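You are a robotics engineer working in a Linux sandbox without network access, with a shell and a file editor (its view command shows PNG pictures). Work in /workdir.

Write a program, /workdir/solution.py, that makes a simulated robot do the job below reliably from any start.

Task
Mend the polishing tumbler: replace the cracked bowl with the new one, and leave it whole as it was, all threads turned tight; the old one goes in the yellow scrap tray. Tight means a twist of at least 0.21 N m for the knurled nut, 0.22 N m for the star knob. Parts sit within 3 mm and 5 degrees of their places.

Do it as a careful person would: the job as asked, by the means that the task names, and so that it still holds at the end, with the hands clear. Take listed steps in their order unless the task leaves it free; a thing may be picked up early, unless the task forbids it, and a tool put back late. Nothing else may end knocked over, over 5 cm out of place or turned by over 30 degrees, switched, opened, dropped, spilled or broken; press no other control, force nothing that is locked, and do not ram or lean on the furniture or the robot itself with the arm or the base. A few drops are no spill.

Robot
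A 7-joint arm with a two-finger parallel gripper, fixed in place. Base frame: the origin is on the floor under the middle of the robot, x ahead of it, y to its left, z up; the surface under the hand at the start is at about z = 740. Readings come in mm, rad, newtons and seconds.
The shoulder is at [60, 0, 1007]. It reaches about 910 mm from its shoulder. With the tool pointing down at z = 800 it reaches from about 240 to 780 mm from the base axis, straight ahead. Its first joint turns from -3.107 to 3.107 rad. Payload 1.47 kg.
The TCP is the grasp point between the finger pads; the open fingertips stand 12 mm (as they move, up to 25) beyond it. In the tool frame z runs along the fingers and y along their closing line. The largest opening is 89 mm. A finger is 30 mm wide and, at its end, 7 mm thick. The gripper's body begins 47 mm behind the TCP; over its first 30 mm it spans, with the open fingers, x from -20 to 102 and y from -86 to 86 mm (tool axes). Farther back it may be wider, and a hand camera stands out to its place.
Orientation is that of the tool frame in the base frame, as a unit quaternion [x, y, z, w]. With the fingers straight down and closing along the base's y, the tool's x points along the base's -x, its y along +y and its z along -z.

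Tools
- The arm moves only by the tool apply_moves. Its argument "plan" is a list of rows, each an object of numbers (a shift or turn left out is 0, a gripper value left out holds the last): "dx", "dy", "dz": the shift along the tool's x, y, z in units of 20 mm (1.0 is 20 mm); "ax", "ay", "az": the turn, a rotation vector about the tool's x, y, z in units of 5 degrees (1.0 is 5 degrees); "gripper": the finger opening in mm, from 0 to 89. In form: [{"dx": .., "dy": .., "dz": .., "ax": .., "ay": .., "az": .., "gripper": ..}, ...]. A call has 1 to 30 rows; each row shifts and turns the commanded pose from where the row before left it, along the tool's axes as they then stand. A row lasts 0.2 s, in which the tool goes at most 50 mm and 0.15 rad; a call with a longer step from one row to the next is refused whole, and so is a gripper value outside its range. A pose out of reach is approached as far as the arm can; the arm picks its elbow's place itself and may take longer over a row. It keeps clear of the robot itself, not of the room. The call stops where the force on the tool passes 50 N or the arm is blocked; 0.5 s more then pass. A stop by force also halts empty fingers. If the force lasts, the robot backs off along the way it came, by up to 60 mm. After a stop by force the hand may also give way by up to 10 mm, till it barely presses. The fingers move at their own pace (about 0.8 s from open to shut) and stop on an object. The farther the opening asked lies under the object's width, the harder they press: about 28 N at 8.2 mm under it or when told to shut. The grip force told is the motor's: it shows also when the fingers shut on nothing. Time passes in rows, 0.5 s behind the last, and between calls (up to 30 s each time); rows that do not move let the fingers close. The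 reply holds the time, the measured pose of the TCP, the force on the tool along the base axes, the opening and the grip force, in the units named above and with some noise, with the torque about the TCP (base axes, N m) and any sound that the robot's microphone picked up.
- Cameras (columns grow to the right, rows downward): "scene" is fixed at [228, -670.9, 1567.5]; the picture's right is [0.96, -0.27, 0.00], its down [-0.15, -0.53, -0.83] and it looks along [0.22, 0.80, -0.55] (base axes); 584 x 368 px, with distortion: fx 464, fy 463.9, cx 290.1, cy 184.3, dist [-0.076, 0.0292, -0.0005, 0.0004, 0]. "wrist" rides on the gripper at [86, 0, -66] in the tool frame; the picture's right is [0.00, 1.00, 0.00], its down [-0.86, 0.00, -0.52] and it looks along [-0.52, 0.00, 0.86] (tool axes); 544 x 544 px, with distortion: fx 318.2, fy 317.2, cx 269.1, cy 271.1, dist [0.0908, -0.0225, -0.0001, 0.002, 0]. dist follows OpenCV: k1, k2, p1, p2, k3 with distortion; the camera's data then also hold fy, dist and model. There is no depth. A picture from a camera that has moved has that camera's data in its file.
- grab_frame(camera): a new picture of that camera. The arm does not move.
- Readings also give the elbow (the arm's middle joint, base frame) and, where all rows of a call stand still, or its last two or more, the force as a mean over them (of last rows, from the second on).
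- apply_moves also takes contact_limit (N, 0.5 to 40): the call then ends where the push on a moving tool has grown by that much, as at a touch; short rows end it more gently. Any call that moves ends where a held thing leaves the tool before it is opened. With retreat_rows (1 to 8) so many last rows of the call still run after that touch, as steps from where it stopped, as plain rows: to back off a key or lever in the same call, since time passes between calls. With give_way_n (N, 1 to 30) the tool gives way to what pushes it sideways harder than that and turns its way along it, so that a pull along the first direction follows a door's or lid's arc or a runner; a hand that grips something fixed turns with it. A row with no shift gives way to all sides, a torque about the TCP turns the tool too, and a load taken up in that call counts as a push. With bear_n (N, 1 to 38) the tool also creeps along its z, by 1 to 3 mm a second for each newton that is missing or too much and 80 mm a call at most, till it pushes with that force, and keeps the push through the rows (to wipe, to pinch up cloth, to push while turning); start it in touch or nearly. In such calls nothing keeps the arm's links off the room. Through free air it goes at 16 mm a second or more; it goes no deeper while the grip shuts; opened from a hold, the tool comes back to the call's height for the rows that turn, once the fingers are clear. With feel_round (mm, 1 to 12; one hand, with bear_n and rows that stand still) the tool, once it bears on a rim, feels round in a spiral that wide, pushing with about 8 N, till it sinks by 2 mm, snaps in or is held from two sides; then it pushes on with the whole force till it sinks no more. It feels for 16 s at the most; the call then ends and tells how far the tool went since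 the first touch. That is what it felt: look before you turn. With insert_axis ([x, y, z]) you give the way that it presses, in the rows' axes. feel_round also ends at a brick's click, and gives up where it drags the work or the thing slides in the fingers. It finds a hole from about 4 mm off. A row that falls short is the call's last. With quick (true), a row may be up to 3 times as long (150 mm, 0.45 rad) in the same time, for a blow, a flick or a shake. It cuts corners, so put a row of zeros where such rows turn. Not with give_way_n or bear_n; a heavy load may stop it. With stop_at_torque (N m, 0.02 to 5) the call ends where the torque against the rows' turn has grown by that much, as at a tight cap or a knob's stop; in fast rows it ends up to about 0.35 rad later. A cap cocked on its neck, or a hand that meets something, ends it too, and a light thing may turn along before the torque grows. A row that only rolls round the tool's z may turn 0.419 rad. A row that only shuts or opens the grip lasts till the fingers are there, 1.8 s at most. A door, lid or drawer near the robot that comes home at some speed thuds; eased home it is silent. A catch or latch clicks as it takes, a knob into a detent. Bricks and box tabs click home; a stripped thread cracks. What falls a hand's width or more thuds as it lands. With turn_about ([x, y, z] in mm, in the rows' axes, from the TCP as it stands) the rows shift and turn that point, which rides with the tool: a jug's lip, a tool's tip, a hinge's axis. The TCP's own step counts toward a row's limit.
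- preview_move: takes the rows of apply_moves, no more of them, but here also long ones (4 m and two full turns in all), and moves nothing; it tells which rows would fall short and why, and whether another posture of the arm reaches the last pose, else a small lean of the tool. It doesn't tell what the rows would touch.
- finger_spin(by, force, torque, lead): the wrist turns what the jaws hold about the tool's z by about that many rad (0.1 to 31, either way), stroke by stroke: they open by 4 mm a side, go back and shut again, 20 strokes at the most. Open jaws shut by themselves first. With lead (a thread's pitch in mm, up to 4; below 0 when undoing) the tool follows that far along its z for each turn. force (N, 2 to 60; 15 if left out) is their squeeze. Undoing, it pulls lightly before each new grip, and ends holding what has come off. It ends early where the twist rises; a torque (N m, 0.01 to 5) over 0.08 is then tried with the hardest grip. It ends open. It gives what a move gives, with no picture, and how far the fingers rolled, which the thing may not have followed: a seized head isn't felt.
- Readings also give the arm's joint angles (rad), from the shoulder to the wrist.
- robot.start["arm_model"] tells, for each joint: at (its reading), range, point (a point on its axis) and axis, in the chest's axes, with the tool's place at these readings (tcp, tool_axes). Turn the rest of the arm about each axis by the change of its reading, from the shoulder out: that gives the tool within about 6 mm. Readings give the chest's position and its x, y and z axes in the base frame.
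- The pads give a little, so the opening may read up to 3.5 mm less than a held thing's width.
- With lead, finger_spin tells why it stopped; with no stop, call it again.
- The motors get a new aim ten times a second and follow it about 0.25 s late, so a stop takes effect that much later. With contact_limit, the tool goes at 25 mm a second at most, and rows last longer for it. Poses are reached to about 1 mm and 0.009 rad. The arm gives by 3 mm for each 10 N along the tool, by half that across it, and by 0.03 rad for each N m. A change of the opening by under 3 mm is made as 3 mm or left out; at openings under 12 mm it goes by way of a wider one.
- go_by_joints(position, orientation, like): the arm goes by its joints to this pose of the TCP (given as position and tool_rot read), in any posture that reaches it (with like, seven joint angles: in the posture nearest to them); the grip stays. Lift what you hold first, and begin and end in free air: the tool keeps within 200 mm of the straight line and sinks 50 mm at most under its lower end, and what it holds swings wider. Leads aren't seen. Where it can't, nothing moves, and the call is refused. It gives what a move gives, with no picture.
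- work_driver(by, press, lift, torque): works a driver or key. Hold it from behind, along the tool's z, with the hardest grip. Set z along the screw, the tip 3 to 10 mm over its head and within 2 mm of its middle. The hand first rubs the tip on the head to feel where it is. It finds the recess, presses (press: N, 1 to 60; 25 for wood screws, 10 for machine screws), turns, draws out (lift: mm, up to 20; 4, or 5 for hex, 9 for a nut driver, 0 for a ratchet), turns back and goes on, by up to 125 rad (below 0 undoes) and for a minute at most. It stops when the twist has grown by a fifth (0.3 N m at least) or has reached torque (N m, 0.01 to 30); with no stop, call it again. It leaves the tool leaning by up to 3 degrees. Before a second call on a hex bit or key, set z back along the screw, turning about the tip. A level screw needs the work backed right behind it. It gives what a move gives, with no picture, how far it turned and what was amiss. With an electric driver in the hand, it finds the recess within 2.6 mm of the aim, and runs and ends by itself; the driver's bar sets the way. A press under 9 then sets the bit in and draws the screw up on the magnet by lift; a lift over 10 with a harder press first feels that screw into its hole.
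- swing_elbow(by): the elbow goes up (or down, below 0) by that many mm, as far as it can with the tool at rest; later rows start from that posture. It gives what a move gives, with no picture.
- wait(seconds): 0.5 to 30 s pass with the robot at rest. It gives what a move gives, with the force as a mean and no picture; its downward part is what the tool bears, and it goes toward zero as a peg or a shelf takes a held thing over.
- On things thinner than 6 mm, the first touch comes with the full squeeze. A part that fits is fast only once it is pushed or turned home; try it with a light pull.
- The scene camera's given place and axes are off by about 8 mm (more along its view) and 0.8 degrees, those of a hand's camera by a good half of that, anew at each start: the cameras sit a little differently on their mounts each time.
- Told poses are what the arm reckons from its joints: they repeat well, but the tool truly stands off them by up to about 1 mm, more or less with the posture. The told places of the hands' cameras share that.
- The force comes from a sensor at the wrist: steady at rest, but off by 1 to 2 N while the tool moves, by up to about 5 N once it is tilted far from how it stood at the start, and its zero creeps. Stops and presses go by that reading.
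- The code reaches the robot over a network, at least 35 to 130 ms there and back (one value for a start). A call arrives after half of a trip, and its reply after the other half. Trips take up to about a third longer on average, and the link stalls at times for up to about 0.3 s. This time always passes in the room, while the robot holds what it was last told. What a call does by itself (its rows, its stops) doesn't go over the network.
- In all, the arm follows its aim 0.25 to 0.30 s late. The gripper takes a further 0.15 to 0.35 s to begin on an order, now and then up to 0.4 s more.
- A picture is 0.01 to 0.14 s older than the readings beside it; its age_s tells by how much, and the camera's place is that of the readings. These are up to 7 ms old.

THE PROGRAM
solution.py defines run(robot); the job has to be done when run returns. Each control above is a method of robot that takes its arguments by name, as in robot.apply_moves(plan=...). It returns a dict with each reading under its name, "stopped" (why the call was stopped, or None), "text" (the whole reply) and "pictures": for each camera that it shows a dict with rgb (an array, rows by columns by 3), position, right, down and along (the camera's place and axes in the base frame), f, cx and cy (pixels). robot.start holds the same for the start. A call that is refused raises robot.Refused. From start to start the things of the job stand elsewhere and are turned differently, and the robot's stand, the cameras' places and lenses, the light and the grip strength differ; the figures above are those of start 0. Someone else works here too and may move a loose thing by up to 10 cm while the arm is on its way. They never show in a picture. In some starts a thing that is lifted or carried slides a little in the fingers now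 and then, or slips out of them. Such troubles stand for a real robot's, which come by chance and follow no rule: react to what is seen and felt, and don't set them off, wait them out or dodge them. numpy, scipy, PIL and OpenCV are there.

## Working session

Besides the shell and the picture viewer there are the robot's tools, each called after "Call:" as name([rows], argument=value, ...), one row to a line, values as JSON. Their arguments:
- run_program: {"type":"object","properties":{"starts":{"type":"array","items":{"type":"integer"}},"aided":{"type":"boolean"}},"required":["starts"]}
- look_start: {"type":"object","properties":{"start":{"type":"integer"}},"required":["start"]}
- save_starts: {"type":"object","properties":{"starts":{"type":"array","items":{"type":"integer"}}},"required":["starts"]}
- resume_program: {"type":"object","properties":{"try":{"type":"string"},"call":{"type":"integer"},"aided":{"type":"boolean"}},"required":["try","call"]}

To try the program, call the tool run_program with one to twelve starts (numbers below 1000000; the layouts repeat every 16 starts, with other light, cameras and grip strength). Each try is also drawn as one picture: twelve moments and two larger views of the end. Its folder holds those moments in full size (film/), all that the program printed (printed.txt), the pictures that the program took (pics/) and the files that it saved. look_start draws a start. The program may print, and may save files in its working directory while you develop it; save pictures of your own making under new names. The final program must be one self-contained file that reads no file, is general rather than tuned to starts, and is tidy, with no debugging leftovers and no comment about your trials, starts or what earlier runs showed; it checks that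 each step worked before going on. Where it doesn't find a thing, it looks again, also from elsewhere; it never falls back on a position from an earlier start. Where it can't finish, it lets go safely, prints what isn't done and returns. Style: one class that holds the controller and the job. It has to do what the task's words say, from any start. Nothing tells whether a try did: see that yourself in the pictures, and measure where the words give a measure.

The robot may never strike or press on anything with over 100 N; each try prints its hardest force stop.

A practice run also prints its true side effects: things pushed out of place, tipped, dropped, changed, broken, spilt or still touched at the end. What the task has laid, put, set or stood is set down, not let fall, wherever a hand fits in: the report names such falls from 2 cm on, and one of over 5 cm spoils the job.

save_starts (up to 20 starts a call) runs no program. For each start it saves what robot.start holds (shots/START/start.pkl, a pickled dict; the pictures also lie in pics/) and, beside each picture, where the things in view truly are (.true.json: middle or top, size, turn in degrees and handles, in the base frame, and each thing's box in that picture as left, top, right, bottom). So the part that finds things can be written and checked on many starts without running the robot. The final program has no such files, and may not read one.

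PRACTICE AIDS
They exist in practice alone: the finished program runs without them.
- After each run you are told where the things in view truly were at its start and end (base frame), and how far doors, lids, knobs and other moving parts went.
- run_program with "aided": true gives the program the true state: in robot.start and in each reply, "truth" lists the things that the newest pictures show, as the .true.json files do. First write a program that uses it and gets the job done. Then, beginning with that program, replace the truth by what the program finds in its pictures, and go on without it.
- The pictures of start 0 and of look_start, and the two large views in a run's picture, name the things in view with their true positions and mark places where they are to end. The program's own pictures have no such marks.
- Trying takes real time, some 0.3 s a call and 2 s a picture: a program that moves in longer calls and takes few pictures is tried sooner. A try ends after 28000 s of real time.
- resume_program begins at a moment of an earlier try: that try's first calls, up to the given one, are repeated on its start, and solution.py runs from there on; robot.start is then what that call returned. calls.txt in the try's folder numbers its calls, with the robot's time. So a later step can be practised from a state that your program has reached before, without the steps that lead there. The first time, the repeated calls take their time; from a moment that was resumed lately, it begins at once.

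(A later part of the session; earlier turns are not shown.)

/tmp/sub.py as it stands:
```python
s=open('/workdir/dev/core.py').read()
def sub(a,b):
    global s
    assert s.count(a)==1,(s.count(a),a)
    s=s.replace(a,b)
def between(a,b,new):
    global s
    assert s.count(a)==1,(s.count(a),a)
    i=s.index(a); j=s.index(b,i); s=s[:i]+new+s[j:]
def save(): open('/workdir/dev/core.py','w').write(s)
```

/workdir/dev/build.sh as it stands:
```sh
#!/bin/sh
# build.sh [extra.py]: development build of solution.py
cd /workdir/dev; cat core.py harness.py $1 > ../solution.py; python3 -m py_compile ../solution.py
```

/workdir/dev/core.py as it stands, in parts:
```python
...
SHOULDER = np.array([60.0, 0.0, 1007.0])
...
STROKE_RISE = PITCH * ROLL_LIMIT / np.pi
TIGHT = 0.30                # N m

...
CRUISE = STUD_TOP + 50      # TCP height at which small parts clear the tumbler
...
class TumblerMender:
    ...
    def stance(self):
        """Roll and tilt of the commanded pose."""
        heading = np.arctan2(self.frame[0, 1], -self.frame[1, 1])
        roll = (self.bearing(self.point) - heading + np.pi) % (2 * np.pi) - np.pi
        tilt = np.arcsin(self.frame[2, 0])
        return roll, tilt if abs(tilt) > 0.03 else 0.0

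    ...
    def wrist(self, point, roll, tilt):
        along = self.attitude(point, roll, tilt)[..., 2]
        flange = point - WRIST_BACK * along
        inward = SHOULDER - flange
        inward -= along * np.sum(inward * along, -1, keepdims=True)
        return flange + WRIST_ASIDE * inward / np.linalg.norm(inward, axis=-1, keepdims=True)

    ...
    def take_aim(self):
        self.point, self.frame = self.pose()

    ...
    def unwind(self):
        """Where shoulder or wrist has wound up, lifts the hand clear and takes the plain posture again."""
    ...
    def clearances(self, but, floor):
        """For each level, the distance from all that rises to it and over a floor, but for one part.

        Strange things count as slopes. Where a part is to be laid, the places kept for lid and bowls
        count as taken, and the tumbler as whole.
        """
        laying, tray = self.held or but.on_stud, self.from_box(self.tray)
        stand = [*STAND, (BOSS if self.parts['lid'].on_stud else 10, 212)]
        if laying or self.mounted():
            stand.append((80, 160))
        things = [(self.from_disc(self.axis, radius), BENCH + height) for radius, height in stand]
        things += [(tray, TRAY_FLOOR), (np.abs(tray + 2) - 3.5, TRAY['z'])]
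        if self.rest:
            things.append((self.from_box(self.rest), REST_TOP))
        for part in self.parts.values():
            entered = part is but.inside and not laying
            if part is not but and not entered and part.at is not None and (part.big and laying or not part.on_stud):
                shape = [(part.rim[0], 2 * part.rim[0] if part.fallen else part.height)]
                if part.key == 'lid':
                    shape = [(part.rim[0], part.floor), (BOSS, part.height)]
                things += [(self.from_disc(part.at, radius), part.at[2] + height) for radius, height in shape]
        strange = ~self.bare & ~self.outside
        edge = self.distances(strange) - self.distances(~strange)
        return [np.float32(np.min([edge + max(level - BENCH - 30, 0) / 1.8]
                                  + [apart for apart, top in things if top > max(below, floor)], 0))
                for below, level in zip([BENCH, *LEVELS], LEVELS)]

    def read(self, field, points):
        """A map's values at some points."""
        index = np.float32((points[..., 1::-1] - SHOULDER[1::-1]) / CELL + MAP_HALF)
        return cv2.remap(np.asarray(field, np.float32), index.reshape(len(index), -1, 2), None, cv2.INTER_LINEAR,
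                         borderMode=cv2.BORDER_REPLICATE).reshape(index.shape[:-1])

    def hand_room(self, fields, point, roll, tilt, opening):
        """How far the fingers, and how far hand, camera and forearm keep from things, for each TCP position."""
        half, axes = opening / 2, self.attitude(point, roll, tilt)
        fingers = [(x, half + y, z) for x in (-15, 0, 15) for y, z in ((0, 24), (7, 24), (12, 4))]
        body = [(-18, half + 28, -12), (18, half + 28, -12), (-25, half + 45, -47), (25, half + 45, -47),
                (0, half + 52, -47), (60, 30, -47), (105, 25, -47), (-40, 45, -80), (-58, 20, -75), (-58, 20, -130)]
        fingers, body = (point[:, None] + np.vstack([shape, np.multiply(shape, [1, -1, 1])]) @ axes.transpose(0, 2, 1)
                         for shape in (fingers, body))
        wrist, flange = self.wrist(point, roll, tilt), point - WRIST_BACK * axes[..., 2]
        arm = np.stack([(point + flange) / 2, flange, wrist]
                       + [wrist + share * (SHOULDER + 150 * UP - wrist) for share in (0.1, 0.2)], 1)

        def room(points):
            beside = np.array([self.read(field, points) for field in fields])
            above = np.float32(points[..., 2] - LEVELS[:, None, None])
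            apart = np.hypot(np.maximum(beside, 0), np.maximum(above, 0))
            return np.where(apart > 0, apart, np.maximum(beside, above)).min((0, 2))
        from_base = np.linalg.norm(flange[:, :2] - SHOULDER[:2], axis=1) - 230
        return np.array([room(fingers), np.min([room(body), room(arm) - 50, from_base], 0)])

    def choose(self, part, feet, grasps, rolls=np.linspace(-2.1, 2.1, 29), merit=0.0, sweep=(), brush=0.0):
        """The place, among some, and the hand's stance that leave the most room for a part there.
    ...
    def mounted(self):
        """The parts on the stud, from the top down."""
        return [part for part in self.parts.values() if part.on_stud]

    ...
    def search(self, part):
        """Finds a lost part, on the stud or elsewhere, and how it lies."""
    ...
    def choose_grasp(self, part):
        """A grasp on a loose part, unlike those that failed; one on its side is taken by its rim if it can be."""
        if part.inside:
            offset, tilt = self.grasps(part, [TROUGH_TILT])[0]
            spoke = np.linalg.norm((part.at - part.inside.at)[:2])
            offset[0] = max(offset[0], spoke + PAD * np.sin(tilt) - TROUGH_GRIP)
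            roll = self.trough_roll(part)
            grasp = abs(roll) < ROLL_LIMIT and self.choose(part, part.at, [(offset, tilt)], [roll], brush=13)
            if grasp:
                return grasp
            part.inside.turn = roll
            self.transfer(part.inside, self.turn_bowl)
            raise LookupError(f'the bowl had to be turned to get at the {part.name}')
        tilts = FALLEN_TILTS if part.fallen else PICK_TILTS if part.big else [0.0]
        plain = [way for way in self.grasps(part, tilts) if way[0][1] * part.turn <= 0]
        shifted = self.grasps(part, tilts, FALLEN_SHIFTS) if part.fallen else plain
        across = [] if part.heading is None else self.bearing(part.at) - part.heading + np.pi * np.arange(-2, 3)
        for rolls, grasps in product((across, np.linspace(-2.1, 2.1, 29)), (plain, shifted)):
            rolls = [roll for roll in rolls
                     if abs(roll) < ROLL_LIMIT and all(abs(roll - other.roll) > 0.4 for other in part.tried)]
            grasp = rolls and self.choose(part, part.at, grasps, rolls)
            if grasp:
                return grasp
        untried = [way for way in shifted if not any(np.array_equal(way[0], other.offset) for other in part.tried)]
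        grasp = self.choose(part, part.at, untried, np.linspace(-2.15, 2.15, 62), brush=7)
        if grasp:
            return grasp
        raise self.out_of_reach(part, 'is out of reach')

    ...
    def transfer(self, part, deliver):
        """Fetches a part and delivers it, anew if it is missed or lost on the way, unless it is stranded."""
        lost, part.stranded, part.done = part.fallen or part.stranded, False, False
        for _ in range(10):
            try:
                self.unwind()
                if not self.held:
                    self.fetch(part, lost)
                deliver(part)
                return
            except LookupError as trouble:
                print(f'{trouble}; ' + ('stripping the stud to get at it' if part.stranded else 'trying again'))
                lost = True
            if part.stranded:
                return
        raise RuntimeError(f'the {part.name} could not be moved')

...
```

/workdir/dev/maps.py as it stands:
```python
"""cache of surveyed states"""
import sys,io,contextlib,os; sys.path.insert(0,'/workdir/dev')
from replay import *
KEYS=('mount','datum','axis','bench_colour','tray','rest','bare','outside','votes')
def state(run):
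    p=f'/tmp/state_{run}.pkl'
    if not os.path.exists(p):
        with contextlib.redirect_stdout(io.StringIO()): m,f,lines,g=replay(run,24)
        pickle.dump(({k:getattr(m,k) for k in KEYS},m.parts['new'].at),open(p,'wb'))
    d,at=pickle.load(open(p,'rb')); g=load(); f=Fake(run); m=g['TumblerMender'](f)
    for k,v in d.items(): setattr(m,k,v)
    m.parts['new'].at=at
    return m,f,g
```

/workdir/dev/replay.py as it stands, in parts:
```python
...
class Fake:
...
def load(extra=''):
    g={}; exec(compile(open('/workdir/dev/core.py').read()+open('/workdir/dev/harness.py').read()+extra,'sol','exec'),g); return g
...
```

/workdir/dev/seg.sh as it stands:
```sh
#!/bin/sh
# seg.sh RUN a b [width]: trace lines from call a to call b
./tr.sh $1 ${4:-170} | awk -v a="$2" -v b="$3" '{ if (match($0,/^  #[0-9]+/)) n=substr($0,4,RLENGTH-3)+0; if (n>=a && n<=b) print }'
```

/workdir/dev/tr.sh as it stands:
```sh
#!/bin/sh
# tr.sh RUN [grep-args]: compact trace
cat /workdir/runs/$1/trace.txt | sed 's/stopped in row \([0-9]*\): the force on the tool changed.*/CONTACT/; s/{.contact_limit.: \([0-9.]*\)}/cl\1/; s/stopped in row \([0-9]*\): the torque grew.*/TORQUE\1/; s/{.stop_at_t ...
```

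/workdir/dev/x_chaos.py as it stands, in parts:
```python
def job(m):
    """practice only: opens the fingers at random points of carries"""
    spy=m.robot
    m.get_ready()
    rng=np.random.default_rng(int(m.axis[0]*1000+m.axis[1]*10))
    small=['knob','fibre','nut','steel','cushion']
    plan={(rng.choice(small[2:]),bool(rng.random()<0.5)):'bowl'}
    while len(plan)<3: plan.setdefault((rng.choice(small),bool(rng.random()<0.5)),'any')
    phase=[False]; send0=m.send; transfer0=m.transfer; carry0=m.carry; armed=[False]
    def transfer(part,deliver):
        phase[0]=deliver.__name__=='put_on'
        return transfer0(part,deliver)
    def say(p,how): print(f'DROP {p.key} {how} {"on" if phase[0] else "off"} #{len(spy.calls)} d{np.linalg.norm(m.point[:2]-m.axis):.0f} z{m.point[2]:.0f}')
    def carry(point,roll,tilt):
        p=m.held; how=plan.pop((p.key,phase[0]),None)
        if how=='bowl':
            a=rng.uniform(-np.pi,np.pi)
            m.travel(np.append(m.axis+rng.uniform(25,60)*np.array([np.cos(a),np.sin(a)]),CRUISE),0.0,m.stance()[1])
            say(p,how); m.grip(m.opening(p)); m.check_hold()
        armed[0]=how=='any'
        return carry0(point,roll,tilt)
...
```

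```bash
cd /workdir/dev; cat ../runs/045_start82/printed.txt | cut -c1-200; ./tr.sh 045_start82 230 | grep -E 'finge0' | cut -c1-230; cat truth.py | head -12; n=$(./tr.sh 045_start82 230 | grep -E 'finge0' | sed -n 3p | sed 's/ *#\([0-9]*\).*/\1/'); python3 - <<EOF
import pickle
C=pickle.load(open('/workdir/runs/045_start82/calls.pkl','rb'))['calls']
last=None
for i,c in enumerate(C):
    if isinstance(c[2],str): continue
    T={t['name']:t for t in c[2].get('truth') or []}
    b=T.get('tumbler base') or T.get('new bowl')
    if 'tumbler base' in T and T['tumbler base']['yaw']!=last:
        last=T['tumbler base']['yaw']; print(i+1,c[0],last,T['tumbler base']['centre'],c[2]['ft_torque'][2])
EOF
```

```text
nut grip 0/-0.01 4/0.21 9/0.13 14/0.1 18/0.09 23/0.06 27/0.04 32/0.03 |
knob grip 0/0.1 4/0.19 9/0.04 13/0.13 18/0.01 22/0.07 27/0.02 32/0.05 | 9/0.18 5/0.2 1/0.21 -4/0.2
The tumbler is mended.
t 821.0 calls 361
  #245 finge0 {'by': 1.5,'force': 25.0,'torque': 0.3,'lead': 1.0} t579.6 p[481.8,485.8,911.8] F[-0.5,-0.1,0.0] Tz-0.01 g41.3 j7 0.581 the twist at the wrist rose to the torque asked for fingers rolled: 0.017 | strokes: 2
  #262 finge0 {'by': 1.5,'force': 25.0,'torque': 0.3,'lead': 1.0} t606.6 p[481.6,485.2,910.7] F[-0.6,-0.1,0.1] Tz-0.01 g41.3 j7 0.75 the twist at the wrist rose to the torque asked for fingers rolled: 0.541 | strokes: 2
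  #339 finge0 {'by': 1.5,'force': 25.0,'torque': 0.3,'lead': 1.0} t787.8 p[482.6,485.2,958.9] F[-0.9,-0.7,0.3] Tz-0.01 g55.0 j7 0.569 the twist at the wrist rose to the torque asked for fingers rolled: 0.017 | strokes: 2
  #356 finge0 {'by': 1.5,'force': 25.0,'torque': 0.3,'lead': 1.0} t814.4 p[482.4,485.2,958.6] F[-0.9,-0.7,0.3] Tz-0.02 g55.0 j7 0.817 the twist at the wrist rose to the torque asked for fingers rolled: 0.017 | strokes: 2
import pickle,sys
run,name,a,b=sys.argv[1:5]
d=pickle.load(open(f'/workdir/runs/{run}/calls.pkl','rb')); last=None
for n in range(int(a),int(b)+1):
    r=d['calls'][n-1][2]
    if isinstance(r,str): continue
    for t in r.get('truth') or []:
        if name in t['name'] and 'centre' in t and (t['centre'],t['tilt'])!=last: last=(t['centre'],t['tilt']); print(n,d['calls'][n-1][0][:5],r.get('position'),t['centre'],t['yaw'],t['tilt'],t['foot_top_z'])
1 apply_moves -91.0 [482.0, 486.0, 843.0] 0.0
257 apply_moves -100.0 [483.0, 485.0, 843.0] 0.0
```

```bash
cd /workdir/dev; python3 - <<'EOF'
import pickle,glob,numpy as np
out=[]
for d in sorted(glob.glob('/workdir/runs/04[235]_start*')+glob.glob('/workdir/runs/025_start*')):
    C=pickle.load(open(d+'/calls.pkl','rb'))['calls']
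    G=[c[2]['grip_force'] for c in C if not isinstance(c[2],str) and 26.5<c[2]['finger_gap']<28 and c[2]['grip_force']>5]
    fs=[(c[2]['text'].split('fingers rolled:')[1].split()[0] if 'fingers rolled:' in c[2]['text'] else '?') for c in C if c[0]=='finger_spin']
    out.append(f"{d[-2:]}:{np.median(G):.0f}:{'/'.join(x[:4] for x in fs[:4])}")
print(*out)
EOF
```

```text
Traceback (most recent call last):
  File "<stdin>", line 5, in <module>
KeyError: 'finger_gap'
```

```bash
cd /workdir/dev; python3 - <<'EOF'
import pickle,glob,numpy as np
out=[]
for d in sorted(glob.glob('/workdir/runs/04[235]_start*')+glob.glob('/workdir/runs/025_start*')):
    C=pickle.load(open(d+'/calls.pkl','rb'))['calls']
    G=[c[2]['grip_force'] for c in C if not isinstance(c[2],str) and 26.5<c[2].get('finger_gap',0)<28 and c[2]['grip_force']>5]
    fs=[(c[2]['text'].split('fingers rolled:')[1].split()[0] if 'fingers rolled:' in c[2]['text'] else '?') for c in C if c[0]=='finger_spin']
    out.append(f"{d[-2:]}:{np.median(G):.0f}:{'/'.join(x[:4] for x in fs[:4])}")
print(*out)
EOF
```

```text
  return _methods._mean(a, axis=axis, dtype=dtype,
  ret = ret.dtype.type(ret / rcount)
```

```bash
cd /workdir/dev; for r in 042_start66 045_start81 045_start83 045_start87; do echo $r; ./tr.sh $r 400 | grep -B1 -E 'finge0' | grep -v '^--' | sed "s/{.by[^}]*}//; s/ F\[[^]]*\]//; s/ t[0-9.]* p/ p/" | cut -c1-200 | grep -B1 -A2 'rolled: 1.5' | grep -v '^--' | head -6; done
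```

```text
042_start66
  #750 apply11 tq0.1 p[481.7,485.8,961.7] Tz-0.08 g36.8 j7 0.127 TORQUE7
  #751 finge0  p[481.8,486.0,961.5] Tz0.0 g54.9 j7 1.543  fingers rolled: 1.501 | strokes: 2
  #753 apply11 tq0.1 p[482.2,485.9,962.1] Tz-0.09 g37.1 j7 -1.974 TORQUE2
  #754 finge0  p[481.7,485.6,961.7] Tz0.0 g54.9 j7 -0.557  fingers rolled: 1.501 | strokes: 2
  #764 apply11 tq0.1 p[481.8,486.4,960.0] Tz-0.07 g37.4 j7 -0.454 TORQUE5
  #765 finge0  p[481.9,486.3,959.8] Tz0.0 g56.3 j7 -0.157 the twist at the wrist rose to the torque asked for fingers rolled: 0.157 | strokes: 2
045_start81
  #449 apply1  p[634.4,313.7,958.7] Tz0.61 g36.4 j7 0.323  
  #450 finge0  p[633.9,314.1,958.5] Tz0.0 g54.9 j7 1.763  fingers rolled: 1.501 | strokes: 2
045_start83
  #259 apply1  p[367.5,364.2,909.8] Tz0.27 g27.1 j7 0.723  
  #260 finge0  p[368.5,362.8,910.3] Tz0.01 g41.6 j7 2.208  fingers rolled: 1.501 | strokes: 2
  #330 apply11 tq0.1 p[368.3,364.4,958.0] Tz0.05 g37.6 j7 0.286 TORQUE8
  #331 finge0  p[368.4,364.4,958.0] Tz0.0 g56.4 j7 0.766 the twist at the wrist rose to the torque asked for fingers rolled: 0.122 | strokes: 2
045_start87
  #272 apply1  p[419.1,424.9,910.3] Tz0.42 g27.1 j7 0.721  
  #273 finge0  p[419.3,424.9,909.9] Tz0.0 g41.2 j7 2.178  fingers rolled: 1.501 | strokes: 2
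  #350 apply11 tq0.1 p[419.9,424.9,958.3] Tz0.03 g36.8 j7 0.344 TORQUE7
  #351 finge0  p[419.9,424.7,958.2] Tz-0.01 g54.8 j7 0.665 the twist at the wrist rose to the torque asked for fingers rolled: 0.175 | strokes: 2
```

```bash
cd /workdir/dev; python3 - <<'EOF'
exec(open('/tmp/sub.py').read())
sub("TIGHT = 0.30 ","TIGHT = 0.34 ")
sub('''        for _ in range(10):
            try:
                self.unwind()''','''        for _ in range(15):
            try:
                self.unwind()''')
save()
t=open('/workdir/dev/x_chaos.py').read()
t=t.replace("plan={(rng.choice(small[2:]),bool(rng.random()<0.5)):'bowl'}","plan={(rng.choice(small),bool(rng.random()<0.7)):'bowl'}").replace("len(plan)<3","len(plan)<2").replace("rng.uniform(25,60)","rng.uniform(98,112)").replace("np.sin(a)]),CRUISE),0.0","np.sin(a)]),CRUISE-15),0.0")
open('/workdir/dev/x_near.py','w').write(t)
EOF
./build.sh x_near.py
```

```text
(no output)
```

Call:
run_program(starts=[100,101,102,103,104,105,106,107], aided=true)

```text
start 100: the program ran to its end; ended at 998 s after 652 calls; force stops 0; side effects: tumbler cushion on the floor; picture: runs/047_start100/film.png
truly, at the start (base frame, mm): tumbler base middle [489.0, 317.0, 843.0], turned -71.0 degrees; new bowl middle [500.0, 550.0, 775.0], turned -80.0 degrees; tumbler lid middle [489.0, 317.0, 907.0], turned -71.0 degrees; red fibre washer middle [489.0, 317.0, 928.0], turned -71.0 degrees; star knob middle [489.0, 317.0, 941.0], turned -71.0 degrees; cracked bowl middle [489.0, 317.0, 860.0], turned -71.0 degrees; yellow scrap tray top [580.0, 108.0, 744.0], turned 90.0 degrees
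truly, at the end (base frame, mm): tumbler base middle [489.0, 317.0, 843.0], turned -71.0 degrees; new bowl middle [500.0, 550.0, 775.0], turned -80.0 degrees; rubber cushion middle [-170.0, 556.0, 4.0], turned -19.0 degrees; thick steel washer middle [439.0, 158.0, 755.0], turned -85.0 degrees; tumbler lid middle [666.0, 306.0, 758.0], turned -132.0 degrees; red fibre washer middle [439.0, 61.0, 756.0], turned -141.0 degrees; knurled nut middle [583.0, 473.0, 748.0], turned -173.0 degrees; star knob middle [618.0, 427.0, 750.0], turned -53.0 degrees; cracked bowl middle [581.0, 107.0, 779.0], turned -13.0 degrees; bore cleaner bottle middle [672.0, 724.0, 790.0], turned -90.0 degrees; blue cloth middle [537.0, 838.0, 759.0], its own corners [[473.0, 887.0, 741.0], [451.0, 827.0, 756.0], [606.0, 774.0, 741.0], [589.0, 952.0, 741.0]], 24% lying open; small oil bottle middle [670.0, 800.0, 785.0], turned -90.0 degrees; grease pot middle [746.0, 756.0, 772.0], turned -90.0 degrees; brush tube middle [672.0, 884.0, 783.0], turned -90.0 degrees; patch tub middle [744.0, 846.0, 774.0], turned -90.0 degrees
DROP cushion bowl off #135 d106 z981
the rubber cushion slipped from the fingers; trying again
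what looked like the rubber cushion is something else; trying again
what looked like the rubber cushion is something else; trying again
what looked like the rubber cushion is something else; trying again
what looked like the rubber cushion is something else; trying again
the rubber cushion cannot be found; stripping the stud to get at it
what looked like the rubber cushion is something else; trying again
what looked like the rubber cushion is something else; trying again
the rubber cushion cannot be found; trying again
the rubber cushion cannot be found; trying again
the rubber cushion cannot be found; trying again
the rubber cushion cannot be found; trying again
what looked like the rubber cushion is something else; trying again
what looked like the rubber cushion is something else; trying again
the rubber cushion cannot be found; trying again
what looked like the rubber cushion is something else; trying again
what looked like the rubber cushion is something else; trying again
the rubber cushion cannot be found; trying again
the rubber cushion cannot be found; trying again
the rubber cushion cannot be found; trying again
what looked like the rubber cushion is something else; trying again
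Stopped: the rubber cushion could not be moved. Not done: fit the new bowl, fit the rubber cushion, fit the steel washer, fit the knurled nut, fit the lid, fit the fibre washer, fit the star knob.
t 998.2 calls 652

start 101: the program ran to its end; ended at 1364 s after 653 calls; force stops 0; side effects: none; picture: runs/047_start101/film.png
truly, at the start (base frame, mm): tumbler base middle [467.0, 520.0, 843.0], turned -106.0 degrees; new bowl middle [451.0, 723.0, 775.0], turned -78.0 degrees; tumbler lid middle [467.0, 520.0, 907.0], turned -106.0 degrees; red fibre washer middle [467.0, 520.0, 928.0], turned -106.0 degrees; star knob middle [467.0, 520.0, 941.0], turned -106.0 degrees; cracked bowl middle [467.0, 520.0, 860.0], turned -106.0 degrees; yellow scrap tray top [552.0, 305.0, 744.0], turned 88.0 degrees; ribbed washer rest middle [388.0, 310.0, 746.0], turned -90.0 degrees; yellow scrap tray middle [552.0, 305.0, 752.0], turned -92.0 degrees
truly, at the end (base frame, mm): tumbler base middle [467.0, 520.0, 843.0], turned -106.0 degrees; new bowl middle [467.0, 520.0, 860.0], turned -69.0 degrees; tumbler lid middle [468.0, 520.0, 907.0], turned -110.0 degrees; red fibre washer middle [467.0, 520.0, 928.0], turned -110.0 degrees; star knob middle [606.0, 451.0, 750.0], turned -138.0 degrees; cracked bowl middle [552.0, 305.0, 779.0], turned -44.0 degrees; yellow scrap tray top [552.0, 305.0, 744.0], turned 88.0 degrees; yellow scrap tray middle [552.0, 305.0, 752.0], turned -92.0 degrees; tumbler leaflet middle [827.0, 603.0, 873.0], turned -106.0 degrees; ribbed washer rest middle [388.0, 310.0, 746.0], turned -90.0 degrees
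DROP steel any off #119 d269 z846
the steel washer slipped from the fingers; trying again
DROP knob bowl on #345 d103 z981
the star knob slipped from the fingers; trying again
the star knob is out of reach; stripping the stud to get at it
Stopped: there is no room for the star knob. Not done: fit the star knob.
t 1364.0 calls 653

start 102: the program ran to its end; ended at 1098 s after 677 calls; force stops 0; side effects: tumbler knob on the floor; picture: runs/047_start102/film.png
truly, at the start (base frame, mm): tumbler base middle [486.0, 372.0, 843.0], turned -89.0 degrees; new bowl middle [444.0, 569.0, 775.0], turned -90.0 degrees; tumbler lid middle [486.0, 372.0, 907.0], turned -89.0 degrees; red fibre washer middle [486.0, 372.0, 928.0], turned -89.0 degrees; star knob middle [486.0, 372.0, 941.0], turned -89.0 degrees; cracked bowl middle [486.0, 372.0, 860.0], turned -89.0 degrees; yellow scrap tray top [535.0, 166.0, 744.0], turned 92.0 degrees; ribbed washer rest middle [338.0, 160.0, 746.0], turned -90.0 degrees; yellow scrap tray middle [535.0, 166.0, 752.0], turned -88.0 degrees
truly, at the end (base frame, mm): tumbler base middle [486.0, 372.0, 843.0], turned -88.0 degrees; new bowl middle [487.0, 372.0, 860.0], turned 169.0 degrees; tumbler lid middle [487.0, 372.0, 907.0], turned -60.0 degrees; red fibre washer middle [487.0, 371.0, 928.0], turned -91.0 degrees; cracked bowl middle [535.0, 168.0, 779.0], turned -28.0 degrees; yellow scrap tray top [535.0, 166.0, 744.0], turned 92.0 degrees; yellow scrap tray middle [535.0, 166.0, 752.0], turned -88.0 degrees; ribbed washer rest middle [338.0, 160.0, 746.0], turned -90.0 degrees
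DROP nut any off #102 d124 z941
the knurled nut slipped from the fingers; trying again
DROP knob bowl on #391 d99 z981
the star knob slipped from the fingers; trying again
what looked like the star knob is something else; trying again
what looked like the star knob is something else; trying again
what looked like the star knob is something else; trying again
what looked like the star knob is something else; trying again
what looked like the star knob is something else; trying again
what looked like the star knob is something else; trying again
what looked like the star knob is something else; trying again
what looked like the star knob is something else; trying again
what looked like the star knob is something else; trying again
what looked like the star knob is something else; trying again
what looked like the star knob is something else; trying again
what looked like the star knob is something else; trying again
what looked like the star knob is something else; trying again
what looked like the star knob is something else; trying again
Stopped: the star knob could not be moved. Not done: fit the star knob.
t 1097.5 calls 677

start 103: the program ran to its end; ended at 1178 s after 564 calls; force stops 0; side effects: none; picture: runs/047_start103/film.png
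truly, at the start (base frame, mm): tumbler base middle [419.0, 422.0, 843.0], turned -113.0 degrees; new bowl middle [371.0, 622.0, 775.0], turned -81.0 degrees; tumbler lid middle [419.0, 422.0, 907.0], turned -113.0 degrees; red fibre washer middle [419.0, 422.0, 928.0], turned -113.0 degrees; star knob middle [419.0, 422.0, 941.0], turned -113.0 degrees; cracked bowl middle [419.0, 422.0, 860.0], turned -113.0 degrees; yellow scrap tray top [498.0, 195.0, 744.0], turned 90.0 degrees
truly, at the end (base frame, mm): tumbler base middle [419.0, 422.0, 843.0], turned -113.0 degrees; new bowl middle [419.0, 423.0, 860.0], turned -67.0 degrees; tumbler lid middle [420.0, 422.0, 907.0], turned -122.0 degrees; red fibre washer middle [418.0, 422.0, 928.0], turned -115.0 degrees; star knob middle [419.0, 422.0, 941.0], turned -81.0 degrees; cracked bowl middle [500.0, 196.0, 779.0], turned -58.0 degrees; yellow scrap tray top [498.0, 195.0, 744.0], turned 90.0 degrees; ribbed washer rest middle [338.0, 210.0, 746.0], turned -90.0 degrees; yellow scrap tray middle [498.0, 195.0, 752.0], turned -90.0 degrees; tumbler leaflet middle [766.0, 392.0, 873.0], turned -79.0 degrees
DROP cushion any on #188 d1 z996
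the rubber cushion slipped from the fingers; trying again
the rubber cushion lies in the bowl; stripping the stud to get at it
the bowl had to be turned to get at the rubber cushion; trying again
the rubber cushion slipped from the fingers; trying again
DROP knob bowl on #457 d110 z981
the star knob slipped from the fingers; trying again
The tumbler is mended.
t 1177.8 calls 564

start 104: the program ran to its end; ended at 950 s after 597 calls; force stops 0; side effects: tumbler washer on the floor; picture: runs/047_start104/film.png
truly, at the start (base frame, mm): tumbler base middle [422.0, 303.0, 843.0], turned -108.0 degrees; new bowl middle [510.0, 531.0, 775.0], turned -91.0 degrees; tumbler lid middle [422.0, 303.0, 907.0], turned -108.0 degrees; red fibre washer middle [422.0, 303.0, 928.0], turned -108.0 degrees; star knob middle [422.0, 303.0, 941.0], turned -108.0 degrees; cracked bowl middle [422.0, 303.0, 860.0], turned -108.0 degrees; yellow scrap tray top [548.0, 95.0, 744.0], turned 90.0 degrees; ribbed washer rest middle [388.0, 110.0, 746.0], turned -90.0 degrees; yellow scrap tray middle [548.0, 95.0, 752.0], turned -90.0 degrees
truly, at the end (base frame, mm): 
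DROP fibre any off #61 d109 z946
the fibre washer slipped from the fingers; trying again
the hand was stopped on its way to the fibre washer; trying again
the hand was stopped on its way to the fibre washer; trying again
the hand was stopped on its way to the fibre washer; trying again
the hand was stopped on its way to the fibre washer; trying again
the fibre washer was missed; trying again
the fibre washer is out of reach; stripping the stud to get at it
DROP steel bowl off #238 d108 z981
the steel washer slipped from the fingers; trying again
the steel washer cannot be found; stripping the stud to get at it
the steel washer cannot be found; trying again
the steel washer cannot be found; trying again
the steel washer cannot be found; trying again
what looked like the steel washer is something else; trying again
the steel washer cannot be found; trying again
what looked like the steel washer is something else; trying again
the steel washer cannot be found; trying again
what looked like the steel washer is something else; trying again
the steel washer cannot be found; trying again
the steel washer cannot be found; trying again
what looked like the steel washer is something else; trying again
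the steel washer cannot be found; trying again
what looked like the steel washer is something else; trying again
a move was stopped: the arm fell short; trying again
a move was stopped: the arm fell short; trying again
Stopped: the steel washer could not be moved. Not done: fit the new bowl, fit the rubber cushion, fit the steel washer, fit the knurled nut, fit the lid, fit the fibre washer, fit the star knob.
t 949.5 calls 597

start 105: the program ran to its end; ended at 1376 s after 703 calls; force stops 0; side effects: none; picture: runs/047_start105/film.png
truly, at the start (base frame, mm): tumbler base middle [517.0, 417.0, 843.0], turned -108.0 degrees; new bowl middle [424.0, 630.0, 775.0], turned -121.0 degrees; tumbler lid middle [517.0, 417.0, 907.0], turned -108.0 degrees; star knob middle [517.0, 417.0, 941.0], turned -108.0 degrees; cracked bowl middle [517.0, 417.0, 860.0], turned -108.0 degrees; yellow scrap tray top [517.0, 202.0, 744.0], turned 90.0 degrees
truly, at the end (base frame, mm): tumbler base middle [517.0, 417.0, 843.0], turned -108.0 degrees; new bowl middle [517.0, 418.0, 860.0], turned -49.0 degrees; tumbler lid middle [517.0, 418.0, 907.0], turned -109.0 degrees; red fibre washer middle [517.0, 418.0, 928.0], turned -109.0 degrees; star knob middle [517.0, 417.0, 941.0], turned 11.0 degrees; cracked bowl middle [521.0, 206.0, 779.0], turned -43.0 degrees; yellow scrap tray top [517.0, 202.0, 744.0], turned 90.0 degrees; tumbler leaflet middle [783.0, 350.0, 873.0], turned -91.0 degrees; yellow scrap tray middle [517.0, 202.0, 752.0], turned -90.0 degrees; ribbed washer rest middle [339.0, 211.0, 746.0], turned -90.0 degrees
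the new bowl was missed; trying again
DROP cushion bowl on #208 d85 z981
the rubber cushion slipped from the fingers; trying again
the rubber cushion is out of reach; stripping the stud to get at it
the rubber cushion was missed; trying again
DROP nut any on #373 d165 z861
the knurled nut slipped from the fingers; trying again
the knurled nut is out of reach; stripping the stud to get at it
The tumbler is mended.
t 1375.9 calls 703

start 106: the program ran to its end; ended at 1228 s after 636 calls; force stops 0; side effects: none; picture: runs/047_start106/film.png
truly, at the start (base frame, mm): tumbler base middle [458.0, 453.0, 843.0], turned -88.0 degrees; new bowl middle [502.0, 686.0, 775.0], turned -76.0 degrees; tumbler lid middle [458.0, 453.0, 907.0], turned -88.0 degrees; red fibre washer middle [458.0, 453.0, 928.0], turned -88.0 degrees; star knob middle [458.0, 453.0, 941.0], turned -88.0 degrees; cracked bowl middle [458.0, 453.0, 860.0], turned -88.0 degrees; yellow scrap tray top [537.0, 254.0, 744.0], turned 93.0 degrees
truly, at the end (base frame, mm): tumbler base middle [458.0, 453.0, 843.0], turned -88.0 degrees; new bowl middle [458.0, 453.0, 860.0], turned -111.0 degrees; tumbler lid middle [458.0, 453.0, 907.0], turned -88.0 degrees; red fibre washer middle [458.0, 453.0, 928.0], turned -87.0 degrees; star knob middle [458.0, 453.0, 941.0], turned 21.0 degrees; cracked bowl middle [538.0, 256.0, 779.0], turned -134.0 degrees; yellow scrap tray top [537.0, 254.0, 744.0], turned 93.0 degrees; ribbed washer rest middle [387.0, 260.0, 746.0], turned -90.0 degrees; yellow scrap tray middle [537.0, 254.0, 752.0], turned -87.0 degrees
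DROP nut any off #102 d64 z995
the knurled nut slipped from the fingers; trying again
the knurled nut lies in the bowl; stripping the stud to get at it
the bowl had to be turned to get at the knurled nut; trying again
a move was stopped: the arm fell short; trying again
DROP knob bowl on #431 d103 z981
the star knob slipped from the fingers; trying again
the star knob does not lie upright; trying again
a move was stopped: the arm fell short; trying again
a move was stopped: the arm fell short; trying again
The tumbler is mended.
t 1227.9 calls 636

start 107: the program ran to its end; ended at 1538 s after 897 calls; force stops 0; side effects: tumbler knob on the floor; picture: runs/047_start107/film.png
truly, at the start (base frame, mm): tumbler base middle [361.0, 514.0, 843.0], turned -52.0 degrees; new bowl middle [481.0, 738.0, 775.0], turned -75.0 degrees; tumbler lid middle [361.0, 514.0, 907.0], turned -52.0 degrees; red fibre washer middle [361.0, 514.0, 928.0], turned -52.0 degrees; star knob middle [361.0, 514.0, 941.0], turned -52.0 degrees; cracked bowl middle [361.0, 514.0, 860.0], turned -52.0 degrees; yellow scrap tray top [498.0, 295.0, 744.0], turned 90.0 degrees; ribbed washer rest middle [338.0, 310.0, 746.0], turned -90.0 degrees; yellow scrap tray middle [498.0, 295.0, 752.0], turned -90.0 degrees
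truly, at the end (base frame, mm): tumbler base middle [360.0, 513.0, 843.0], turned -53.0 degrees; new bowl middle [708.0, 258.0, 775.0], turned -48.0 degrees; rubber cushion middle [339.0, 359.0, 757.0], turned -146.0 degrees; thick steel washer middle [338.0, 263.0, 755.0], turned -21.0 degrees; tumbler lid middle [545.0, 509.0, 758.0], turned -64.0 degrees; red fibre washer middle [339.0, 310.0, 756.0], turned -62.0 degrees; knurled nut middle [655.0, 354.0, 748.0], turned -63.0 degrees; cracked bowl middle [499.0, 296.0, 779.0], turned 6.0 degrees; yellow scrap tray top [498.0, 295.0, 744.0], turned 90.0 degrees; ribbed washer rest middle [338.0, 310.0, 746.0], turned -90.0 degrees; yellow scrap tray middle [498.0, 295.0, 752.0], turned -90.0 degrees
the lid slipped from the fingers; trying again
DROP nut any off #116 d75 z965
the knurled nut slipped from the fingers; trying again
the knurled nut lies in the bowl; stripping the stud to get at it
DROP knob bowl on #361 d104 z981
the star knob slipped from the fingers; trying again
what looked like the star knob is something else; trying again
what looked like the star knob is something else; trying again
the star knob cannot be found; stripping the stud to get at it
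what looked like the star knob is something else; trying again
what looked like the star knob is something else; trying again
what looked like the star knob is something else; trying again
the star knob cannot be found; trying again
what looked like the star knob is something else; trying again
what looked like the star knob is something else; trying again
what looked like the star knob is something else; trying again
what looked like the star knob is something else; trying again
what looked like the star knob is something else; trying again
what looked like the star knob is something else; trying again
what looked like the star knob is something else; trying again
what looked like the star knob is something else; trying again
the star knob cannot be found; trying again
what looked like the star knob is something else; trying again
what looked like the star knob is something else; trying again
Stopped: the star knob could not be moved. Not done: fit the new bowl, fit the rubber cushion, fit the steel washer, fit the knurled nut, fit the lid, fit the fibre washer, fit the star knob.
t 1538.3 calls 897
```

```bash
cd /workdir/dev; F='s/choose ([a-z]*,[^>]*> //; s/foot=\[[^]]*\] //'; echo 104; ./tr.sh 047_start104 230 | awk '/transfer \(fibre/{c++} /transfer \(lid/{c=0} c==1' | grep -E '^!!|choose \(|left the|CONTACT|search' | sed "$F" | grep -v '^ None' | cut -c1-130 | head -24; python3 truth.py 047_start104 fibre 61 160 | head -4; echo 106; ./tr.sh 047_start106 200 | grep -B4 'fell short' | grep -v '^--' | sed "$F" | cut -c1-140
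```

```text
104
 {score=40.55 point=[388.0,111.0,778.6] room=23.60 roll=-0.45 tilt=0.00 offset=[0.0,0.0,-25.6]} 
!! lay_aside: LookupError('the fibre washer slipped from the fingers')
 search (fibre) -> None 
 {score=-26.83 point=[424.55,185.85,769.28] room=-4.02 roll=2.08 tilt=-0.35 offset=[1.77,0.0,-29.28]} 
  #81 apply2 cl4.0 t176.2 p[424.4,184.5,792.2] F[-1.5,0.6,1.9] Tz-0.03 g39.6 j7 1.367 CONTACT
!! pick_up: LookupError('the hand was stopped on its way to the fibre washer')
 search (fibre) -> None 
 {score=-26.79 point=[424.44,183.41,769.28] room=-4.00 roll=2.08 tilt=-0.35 offset=[-0.73,0.0,-29.28]} 
  #103 apply2 cl4.0 t215.5 p[425.0,182.5,791.7] F[-1.5,0.1,3.0] Tz-0.07 g39.6 j7 1.386 CONTACT
!! pick_up: LookupError('the hand was stopped on its way to the fibre washer')
 search (fibre) -> None 
 {score=-32.98 point=[424.25,183.04,769.83] room=-3.97 roll=2.08 tilt=-0.49 offset=[-0.84,0.0,-29.83]} 
  #125 apply2 cl4.0 t254.9 p[424.5,181.9,792.6] F[-1.3,0.4,1.6] Tz-0.04 g39.3 j7 1.061 CONTACT
!! pick_up: LookupError('the hand was stopped on its way to the fibre washer')
 search (fibre) -> None 
 {score=-33.02 point=[424.27,180.66,769.83] room=-3.98 roll=2.08 tilt=-0.49 offset=[-3.34,0.0,-29.83]} 
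  #147 apply2 cl4.0 t293.9 p[424.1,179.2,792.8] F[-0.7,0.3,1.5] Tz-0.01 g39.6 j7 1.084 CONTACT
!! pick_up: LookupError('the hand was stopped on its way to the fibre washer')
 search (fibre) -> None 
 {score=-34.62 point=[418.66,180.4,769.47] room=-1.53 roll=-0.04 tilt=0.73 offset=[6.58,0.0,-29.47]} 
  #169 apply2 cl4.0 t329.2 p[418.3,180.9,779.2] F[-0.7,0.2,0.7] Tz-0.06 g39.6 j7 0.333 CONTACT
!! pick_up: LookupError('the fibre washer was missed')
 search (fibre) -> None 
!! pick_up: LookupError('the fibre washer is out of reach')
61 apply [403.4, 195.9, 946.0] [425.0, 183.0, 744.0] 145.0 178 [740.0, 747.0]
62 apply [403.5, 196.2, 946.1] [425.0, 183.0, 743.0] 144.0 180 [740.0, 746.0]
106
  #318 apply1 cl3.5 t607.7 p[379.5,613.7,779.2] F[-0.4,0.0,-0.6] Tz-0.02 g27.9 j7 1.218  the forearm leant on something,up to 27 N
 feel (764.28,3.50) -> True err [5.7,4.18,0.0]
  #319 apply2  t609.1 p[379.9,614.0,779.5] F[-0.5,-0.1,0.0] Tz-0.04 g38.7 j7 1.218  the forearm leant on something,up to 31 N | hardest pres
  #320 apply2  t610.9 p[373.7,609.6,808.5] F[-0.4,-0.1,0.2] Tz-0.02 g38.7 j7 1.25  the forearm leant on something,up to 30 N | hardest press
!! put_on: LookupError('a move was stopped: the arm fell short')
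  #525 apply1 cl3.5 t995.8 p[376.2,617.3,778.4] F[-0.2,-0.1,-0.7] Tz-0.02 g36.8 j7 1.208  the forearm leant on something,up to 28 N | hardes
 feel (764.28,3.50) -> True err [3.74,5.35,0.0]
  #526 apply2  t997.2 p[375.9,617.2,778.5] F[-0.4,0.3,-0.3] Tz0.0 g49.7 j7 1.208  the forearm leant on something,up to 28 N | hardest press 
  #527 apply2  t999.0 p[371.9,612.4,808.5] F[-0.3,0.0,-0.4] Tz-0.01 g49.7 j7 1.241  the forearm leant on something,up to 28 N | hardest pres
!! put_on: LookupError('a move was stopped: the arm fell short')
  #565 apply1 cl3.5 t1058.6 p[367.7,619.4,780.0] F[-0.4,0.3,-0.9] Tz0.0 g36.8 j7 1.25  the forearm leant on something,up to 29 N | hardest p
 feel (764.28,3.50) -> True err [4.91,4.98,0.0]
  #566 apply2  t1060.0 p[367.8,620.0,780.1] F[-0.3,0.1,-0.4] Tz0.0 g48.8 j7 1.246  the forearm leant on something,up to 31 N | hardest press
  #567 apply2  t1061.0 p[363.0,614.3,809.0] F[-0.1,0.0,-0.3] Tz0.0 g48.8 j7 1.276  the forearm leant on something,up to 31 N | hardest press
!! put_on: LookupError('a move was stopped: the arm fell short')
```

```bash
cd /workdir/runs; python3 - <<'EOF'
import pickle,glob,re,numpy as np,os
for d in sorted(glob.glob('0[1-4]*_start*')):
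    if not os.path.exists(d+'/trace.txt'): continue
    P=open(d+'/printed.txt').read(); L=open(d+'/trace.txt').read().split('\n')
    drops=[int(x) for x in re.findall(r'DROP.*?#(\d+)',P)]
    ax=None; tr=''; last=None; t0=0
    for l in L:
        m=re.search(r'axis \[([-\d.]+), ([-\d.]+)\]',l)
        if m: ax=np.array([float(m[1]),float(m[2])])
        if l.startswith('=='): tr=l.split('(')[1].strip(')')
        m=re.match(r'  #(\d+) .* p\[([-\d., ]+)\]',l)
        if m: last=(int(m[1]),np.array(eval(m[2])))
        if l.startswith('!!') and 'slipped' in l and not any(0<=last[0]-k<=2 for k in drops):
            print(d[:3]+'_'+d.split('start')[1],tr,'d%.0f z%.0f'%(np.linalg.norm(last[1][:2]-ax),last[1][2]),'OK' if 'mended' in P else 'X',end=' | ')
EOF
```

```text
013_3 cushion,lay_aside d2 z904 X | 014_16 lid,put_on d171 z916 OK | 014_20 steel,lay_aside d1 z922 X | 014_20 nut,put_on d164 z920 X | 020_32 steel,put_on d107 z1013 OK | 020_34 steel,put_on d258 z1012 X | 020_36 fibre,lay_aside d252 z996 X | 020_42 old,scrap d73 z957 OK | 020_43 lid,lay_aside d2 z966 OK | 025_55 lid,lay_aside d0 z967 OK | 025_55 cushion,put_on d1 z963 OK | 025_55 cushion,put_on d60 z960 OK | 025_55 steel,put_on d171 z877 OK | 027_34 nut,lay_aside d170 z850 X | 027_36 old,<lambda> d281 z847 X | 028_34 lid,lay_aside d2 z982 OK | 028_36 fibre,lay_aside d167 z794 X | 028_37 old,scrap d73 z940 X | 028_37 new,turn_bowl d147 z904 X | 042_65 cushion,lay_aside d6 z897 OK | 042_67 cushion,put_on d141 z935 OK | 045_81 knob,put_on d131 z940 OK | 045_86 nut,put_on d145 z920 X | 045_87 lid,lay_aside d6 z989 OK | 046_86 nut,put_on d161 z899 X | 046_86 nut,put_on d161 z880 X | 047_103 cushion,put_on d182 z869 OK | 047_107 lid,lay_aside d2 z966 X | 
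```

```bash
cd /workdir/dev; grep -l 'leant on' ../runs/0[2-4]*/trace.txt | sed 's/.*runs.//; s/.trace.txt//' | tr '\n' ' '; cat > /tmp/fa.py <<'EOF'
import sys; sys.path.insert(0,'/workdir/dev')
from replay import *
from scipy.spatial.transform import Rotation
np.set_printoptions(precision=0,suppress=True)
d=pickle.load(open('/workdir/runs/047_start106/calls.pkl','rb')); C=d['calls']; A=d['start']['arm_model']
J=A['joints'] if isinstance(A,dict) and 'joints' in A else A
print([l for l in C[317][2]['text'].split('\n') if 'lean' in l or 'press' in l])
def chain(q):
    R=np.eye(3); t=np.zeros(3); pts=[]
    for j,a in zip(J,q):
        p=R@np.array(j['point'])+t; ax=R@np.array(j['axis']); pts.append(p+[0,0,1007])
        Q=Rotation.from_rotvec(ax*(a-j['at'])).as_matrix(); R=Q@R; t=Q@(t-p)+p
    return pts
g=load(); m=g['TumblerMender'](Fake('047_start106'))
for n in (316,317,318,320,525):
    r=C[n-1][2]; m.reading=r; m.take_aim(); pts=chain(r['joint angles']); st=m.stance()
    print(n,np.array(r['position']),'elbow',np.array(r['elbow']),'j5',pts[4],'j6',pts[5],'j7',pts[6],'model wrist',m.wrist(m.point,*st),[round(x,2) for x in r['joint angles']])
EOF
python3 /tmp/fa.py; ./seg.sh 047_start106 300 316 200 | grep choose | sed 's/choose ([a-z]*,[^>]*> //' | cut -c1-120
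```

```text
027_start38 047_start105 047_start106 ['the forearm leant on something, up to 27 N']
 {score=60.16 foot=[354.0,618.0,740.0] point=[354.0,618.0,766.5] room=9.67 roll=1.50 tilt=0.00 offset=[0.0,0.0,-26.5]} Traceback (most recent call last):
  File "/tmp/fa.py", line 16, in <module>
    r=C[n-1][2]; m.reading=r; m.take_aim(); pts=chain(r['joint angles']); st=m.stance()
                                                ~~~~~^^^^^^^^^^^^^^^^^^^
  File "/tmp/fa.py", line 11, in chain
    p=R@np.array(j['point'])+t; ax=R@np.array(j['axis']); pts.append(p+[0,0,1007])
                 ~^^^^^^^^^
TypeError: string indices must be integers, not 'str'
```

```bash
cd /workdir/dev; python3 - <<'EOF'
import pickle
A=pickle.load(open('/workdir/runs/047_start106/calls.pkl','rb'))['start']['arm_model']
print(str(A)[:260])
t=open('/tmp/fa.py').read().replace("J=A['joints'] if isinstance(A,dict) and 'joints' in A else A","A=A if 'joints' in A else next(iter(A.values())); J=A['joints']")
try: exec(t)
except Exception as e: print(repr(e))
EOF
./tr.sh 047_start105 220 | grep -B3 -m2 'leant on' | cut -c1-200 | sed 's/choose ([a-z]*,[^>]*> //'
```

```text
{'at': [1.29085, 0.08011, 0.01274, 1.49889, -0.0007, 1.56312, -1.84115], 'range': [[-3.05433, 3.05433], [-2.02458, 2.05949], [-3.05433, 3.05433], [-0.05236, 3.15905], [-3.05433, 3.05433], [-1.65806, 3.10669], [-3.05433, 3.05433]], 'point': [[60.0, 0.0, 0.0], [
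TypeError('list indices must be integers or slices, not str')
 spot (view,cushion,[661.38,508.23,740.0],30) -> {foot=[660.54,509.25,740.0] score=0.71} 
  #254 apply1  t519.4 p[653.5,509.6,848.1] F[0.1,-0.9,0.1] Tz0.09 g47.2 j7 1.456  
  #255 go_by0  t520.3 p[653.5,509.5,848.2] F[0.4,-0.9,-0.2] Tz0.1 g47.2 j7 1.456  
  #256 apply2 cl4.0 t524.1 p[653.5,509.7,775.6] F[0.2,-1.0,-0.1] Tz0.09 g47.2 j7 1.543 stopped in row 2: the arm was blocked; the commanded pose is the forearm leant on something,up to 13 N
```

```bash
cd /workdir/dev; cat > /tmp/fa.py <<'EOF'
import sys; sys.path.insert(0,'/workdir/dev')
from replay import *
from scipy.spatial.transform import Rotation
np.set_printoptions(precision=0,suppress=True)
def chain(A,q):
    R=np.eye(3); t=np.zeros(3); pts=[]
    for point,axis,at,a in zip(A['point'],A['axis'],A['at'],q):
        p=R@np.array(point)+t; ax=R@np.array(axis); pts.append(p+[0,0,1007])
        Q=Rotation.from_rotvec(ax*(a-at)).as_matrix(); R=Q@R; t=Q@(t-p)+p
    return pts
g=load()
for run,ns,axis in (('047_start106',(318,320,525),(458,453)),('047_start105',(256,),(517,417)),('027_start38',None,None)):
    d=pickle.load(open(f'/workdir/runs/{run}/calls.pkl','rb')); C=d['calls']; m=g['TumblerMender'](Fake(run))
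    if ns is None:
        ns=[i+1 for i,c in enumerate(C) if not isinstance(c[2],str) and 'leant' in c[2].get('text','')][:1]; axis=(486,372)
    for n in ns:
        r=C[n-1][2]; m.reading=r; m.take_aim(); pts=chain(d['start']['arm_model'],r['joint angles']); st=m.stance(); w=m.wrist(m.point,*st)
        tip=np.array([*axis,946.]); s=np.linspace(0,1,101)[:,None]
        line=lambda a,b: (lambda D:(round(D.min()),D.argmin()))(np.linalg.norm(a+s*(b-a)-tip,axis=1))
        print(run[-3:],n,'st',np.array(st).round(2)*100,'elb',np.array(r['elbow']),'j5',pts[4],'j6',pts[5],'model',w,'tip to j6-elbow',line(pts[5],np.array(r['elbow'])),'to model',line(w,np.array([60,0,1157.])),[round(x,1) for x in r['joint angles']])
EOF
python3 /tmp/fa.py; ./tr.sh 047_start105 260 | grep -B12 -m1 'leant on' | grep 'choose' | tail -1 | sed 's/choose ([a-z]*,[^>]*> //'| cut -c1-130
```

```text
106 318 st [150. -52.] elb [ 247.  220. 1079.] j5 [ 440.  504. 1005.] j6 [ 440.  504. 1005.] model [ 449.  503. 1002.] tip to j6-elbow (78, np.int64(5)) to model (73, np.int64(3)) [0.8, 1.2, 0.2, 0.9, 0.3, 1.2, 1.2]
106 320 st [150. -53.] elb [ 245.  216. 1095.] j5 [ 440.  502. 1033.] j6 [ 440.  502. 1033.] model [ 446.  497. 1030.] tip to j6-elbow (101, np.int64(4)) to model (95, np.int64(2)) [0.8, 1.1, 0.2, 0.9, 0.3, 1.3, 1.2]
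106 525 st [150. -52.] elb [ 243.  225. 1075.] j5 [ 438.  508. 1003.] j6 [ 438.  508. 1003.] model [ 446.  507. 1001.] tip to j6-elbow (79, np.int64(6)) to model (75, np.int64(3)) [0.9, 1.2, 0.2, 0.8, 0.3, 1.3, 1.2]
105 256 st [75. 73.] elb [ 261.  203. 1090.] j5 [484. 440. 958.] j6 [484. 440. 958.] model [460. 449. 936.] tip to j6-elbow (42, np.int64(0)) to model (66, np.int64(0)) [0.8, 1.1, 0.0, 1.1, -1.0, 0.7, 1.5]
t38 476 st [ 90. -51.] elb [ 331.   68. 1111.] j5 [487. 351. 974.] j6 [487. 351. 974.] model [ 400.  240. 1018.] tip to j6-elbow (35, np.int64(0)) to model (173, np.int64(0)) [0.1, 1.1, 0.9, 1.5, 2.7, -1.2, -2.1]
 {score=-35.01 foot=[661.38,508.23,740.0] point=[654.25,508.47,770.37] room=-1.43 roll=0.74 tilt=0.73 offset=[7.13,0.0,-30.37]} 
```

```bash
cd /workdir/dev; cat > /tmp/e3.py <<'EOF'
exec(open('/tmp/sub.py').read())
sub("room(arm) - 50, from_base]","room(arm) - girth, from_base]")
sub("        from_base = np.linalg.norm(flange[:, :2] - SHOULDER[:2], axis=1) - 230\n",
    "        girth = 50 + 60 * abs(tilt)     # the wrist's housing dips as the hand leans\n"
    "        from_base = np.linalg.norm(flange[:, :2] - SHOULDER[:2], axis=1) - 230\n")
sub('''            if part is not but and not entered and part.at is not None and (part.big and laying or not part.on_stud):
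''','''            kept = part.big and laying and not (part.done and but.fallen)
            if part is not but and not entered and part.at is not None and (kept or not part.on_stud):
''')
sub('''        grasp = self.choose(part, part.at, untried, np.linspace(-2.15, 2.15, 62), brush=7)
        if grasp:
            return grasp
''','''        if len(part.tried) < 2 or not self.mounted():
            grasp = self.choose(part, part.at, untried, np.linspace(-2.15, 2.15, 62), brush=4 if self.mounted() else 7)
            if grasp:
                return grasp
''')
save()
EOF
python3 /tmp/e3.py; awk 'length>120' core.py; OMP_NUM_THREADS=1 timeout 500 python3 mc.py 4
```

```text
berth time [3, 3, 3, 4, 3, 3, 3, 3, 3, 3, 3, 3, 3, 3, 3, 4]
min berth room [11, 15, 12, 7, 8, 10, 8, 17, 4, 19, 8, 9, 11, 8, 11, 8]
Counter({'mounted:ok': 33, 'stripped:ok': 15, 'stripped:brush': 8, 'mounted:brush': 3, 'none': 1})
64 stripped:brush knob base 84 158 693 [666.0, 336.0]
67 stripped:brush steel rest 16 122 369 [334.0, 247.0]
68 stripped:brush nut base 14 88 613 [576.0, 331.0]
68 stripped:brush steel base 15 89 464 [463.0, 231.0]
69 none nut new 22 109 732 [439.0, 626.0]
70 stripped:brush nut base 15 89 560 [535.0, 297.0]
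71 stripped:brush nut lid 13 88 560 [486.0, 364.0]
73 stripped:brush nut base 14 88 540 [482.0, 337.0]
74 stripped:brush nut base 15 89 528 [439.0, 367.0]
```

```bash
cd /workdir; cp dev/core.py dev/core_v8.py; cp dev/core.py solution.py; python3 -m py_compile solution.py && grep -c '' solution.py; grep -n 'truth\|open(\|pickle' solution.py
```

```text
1340
```

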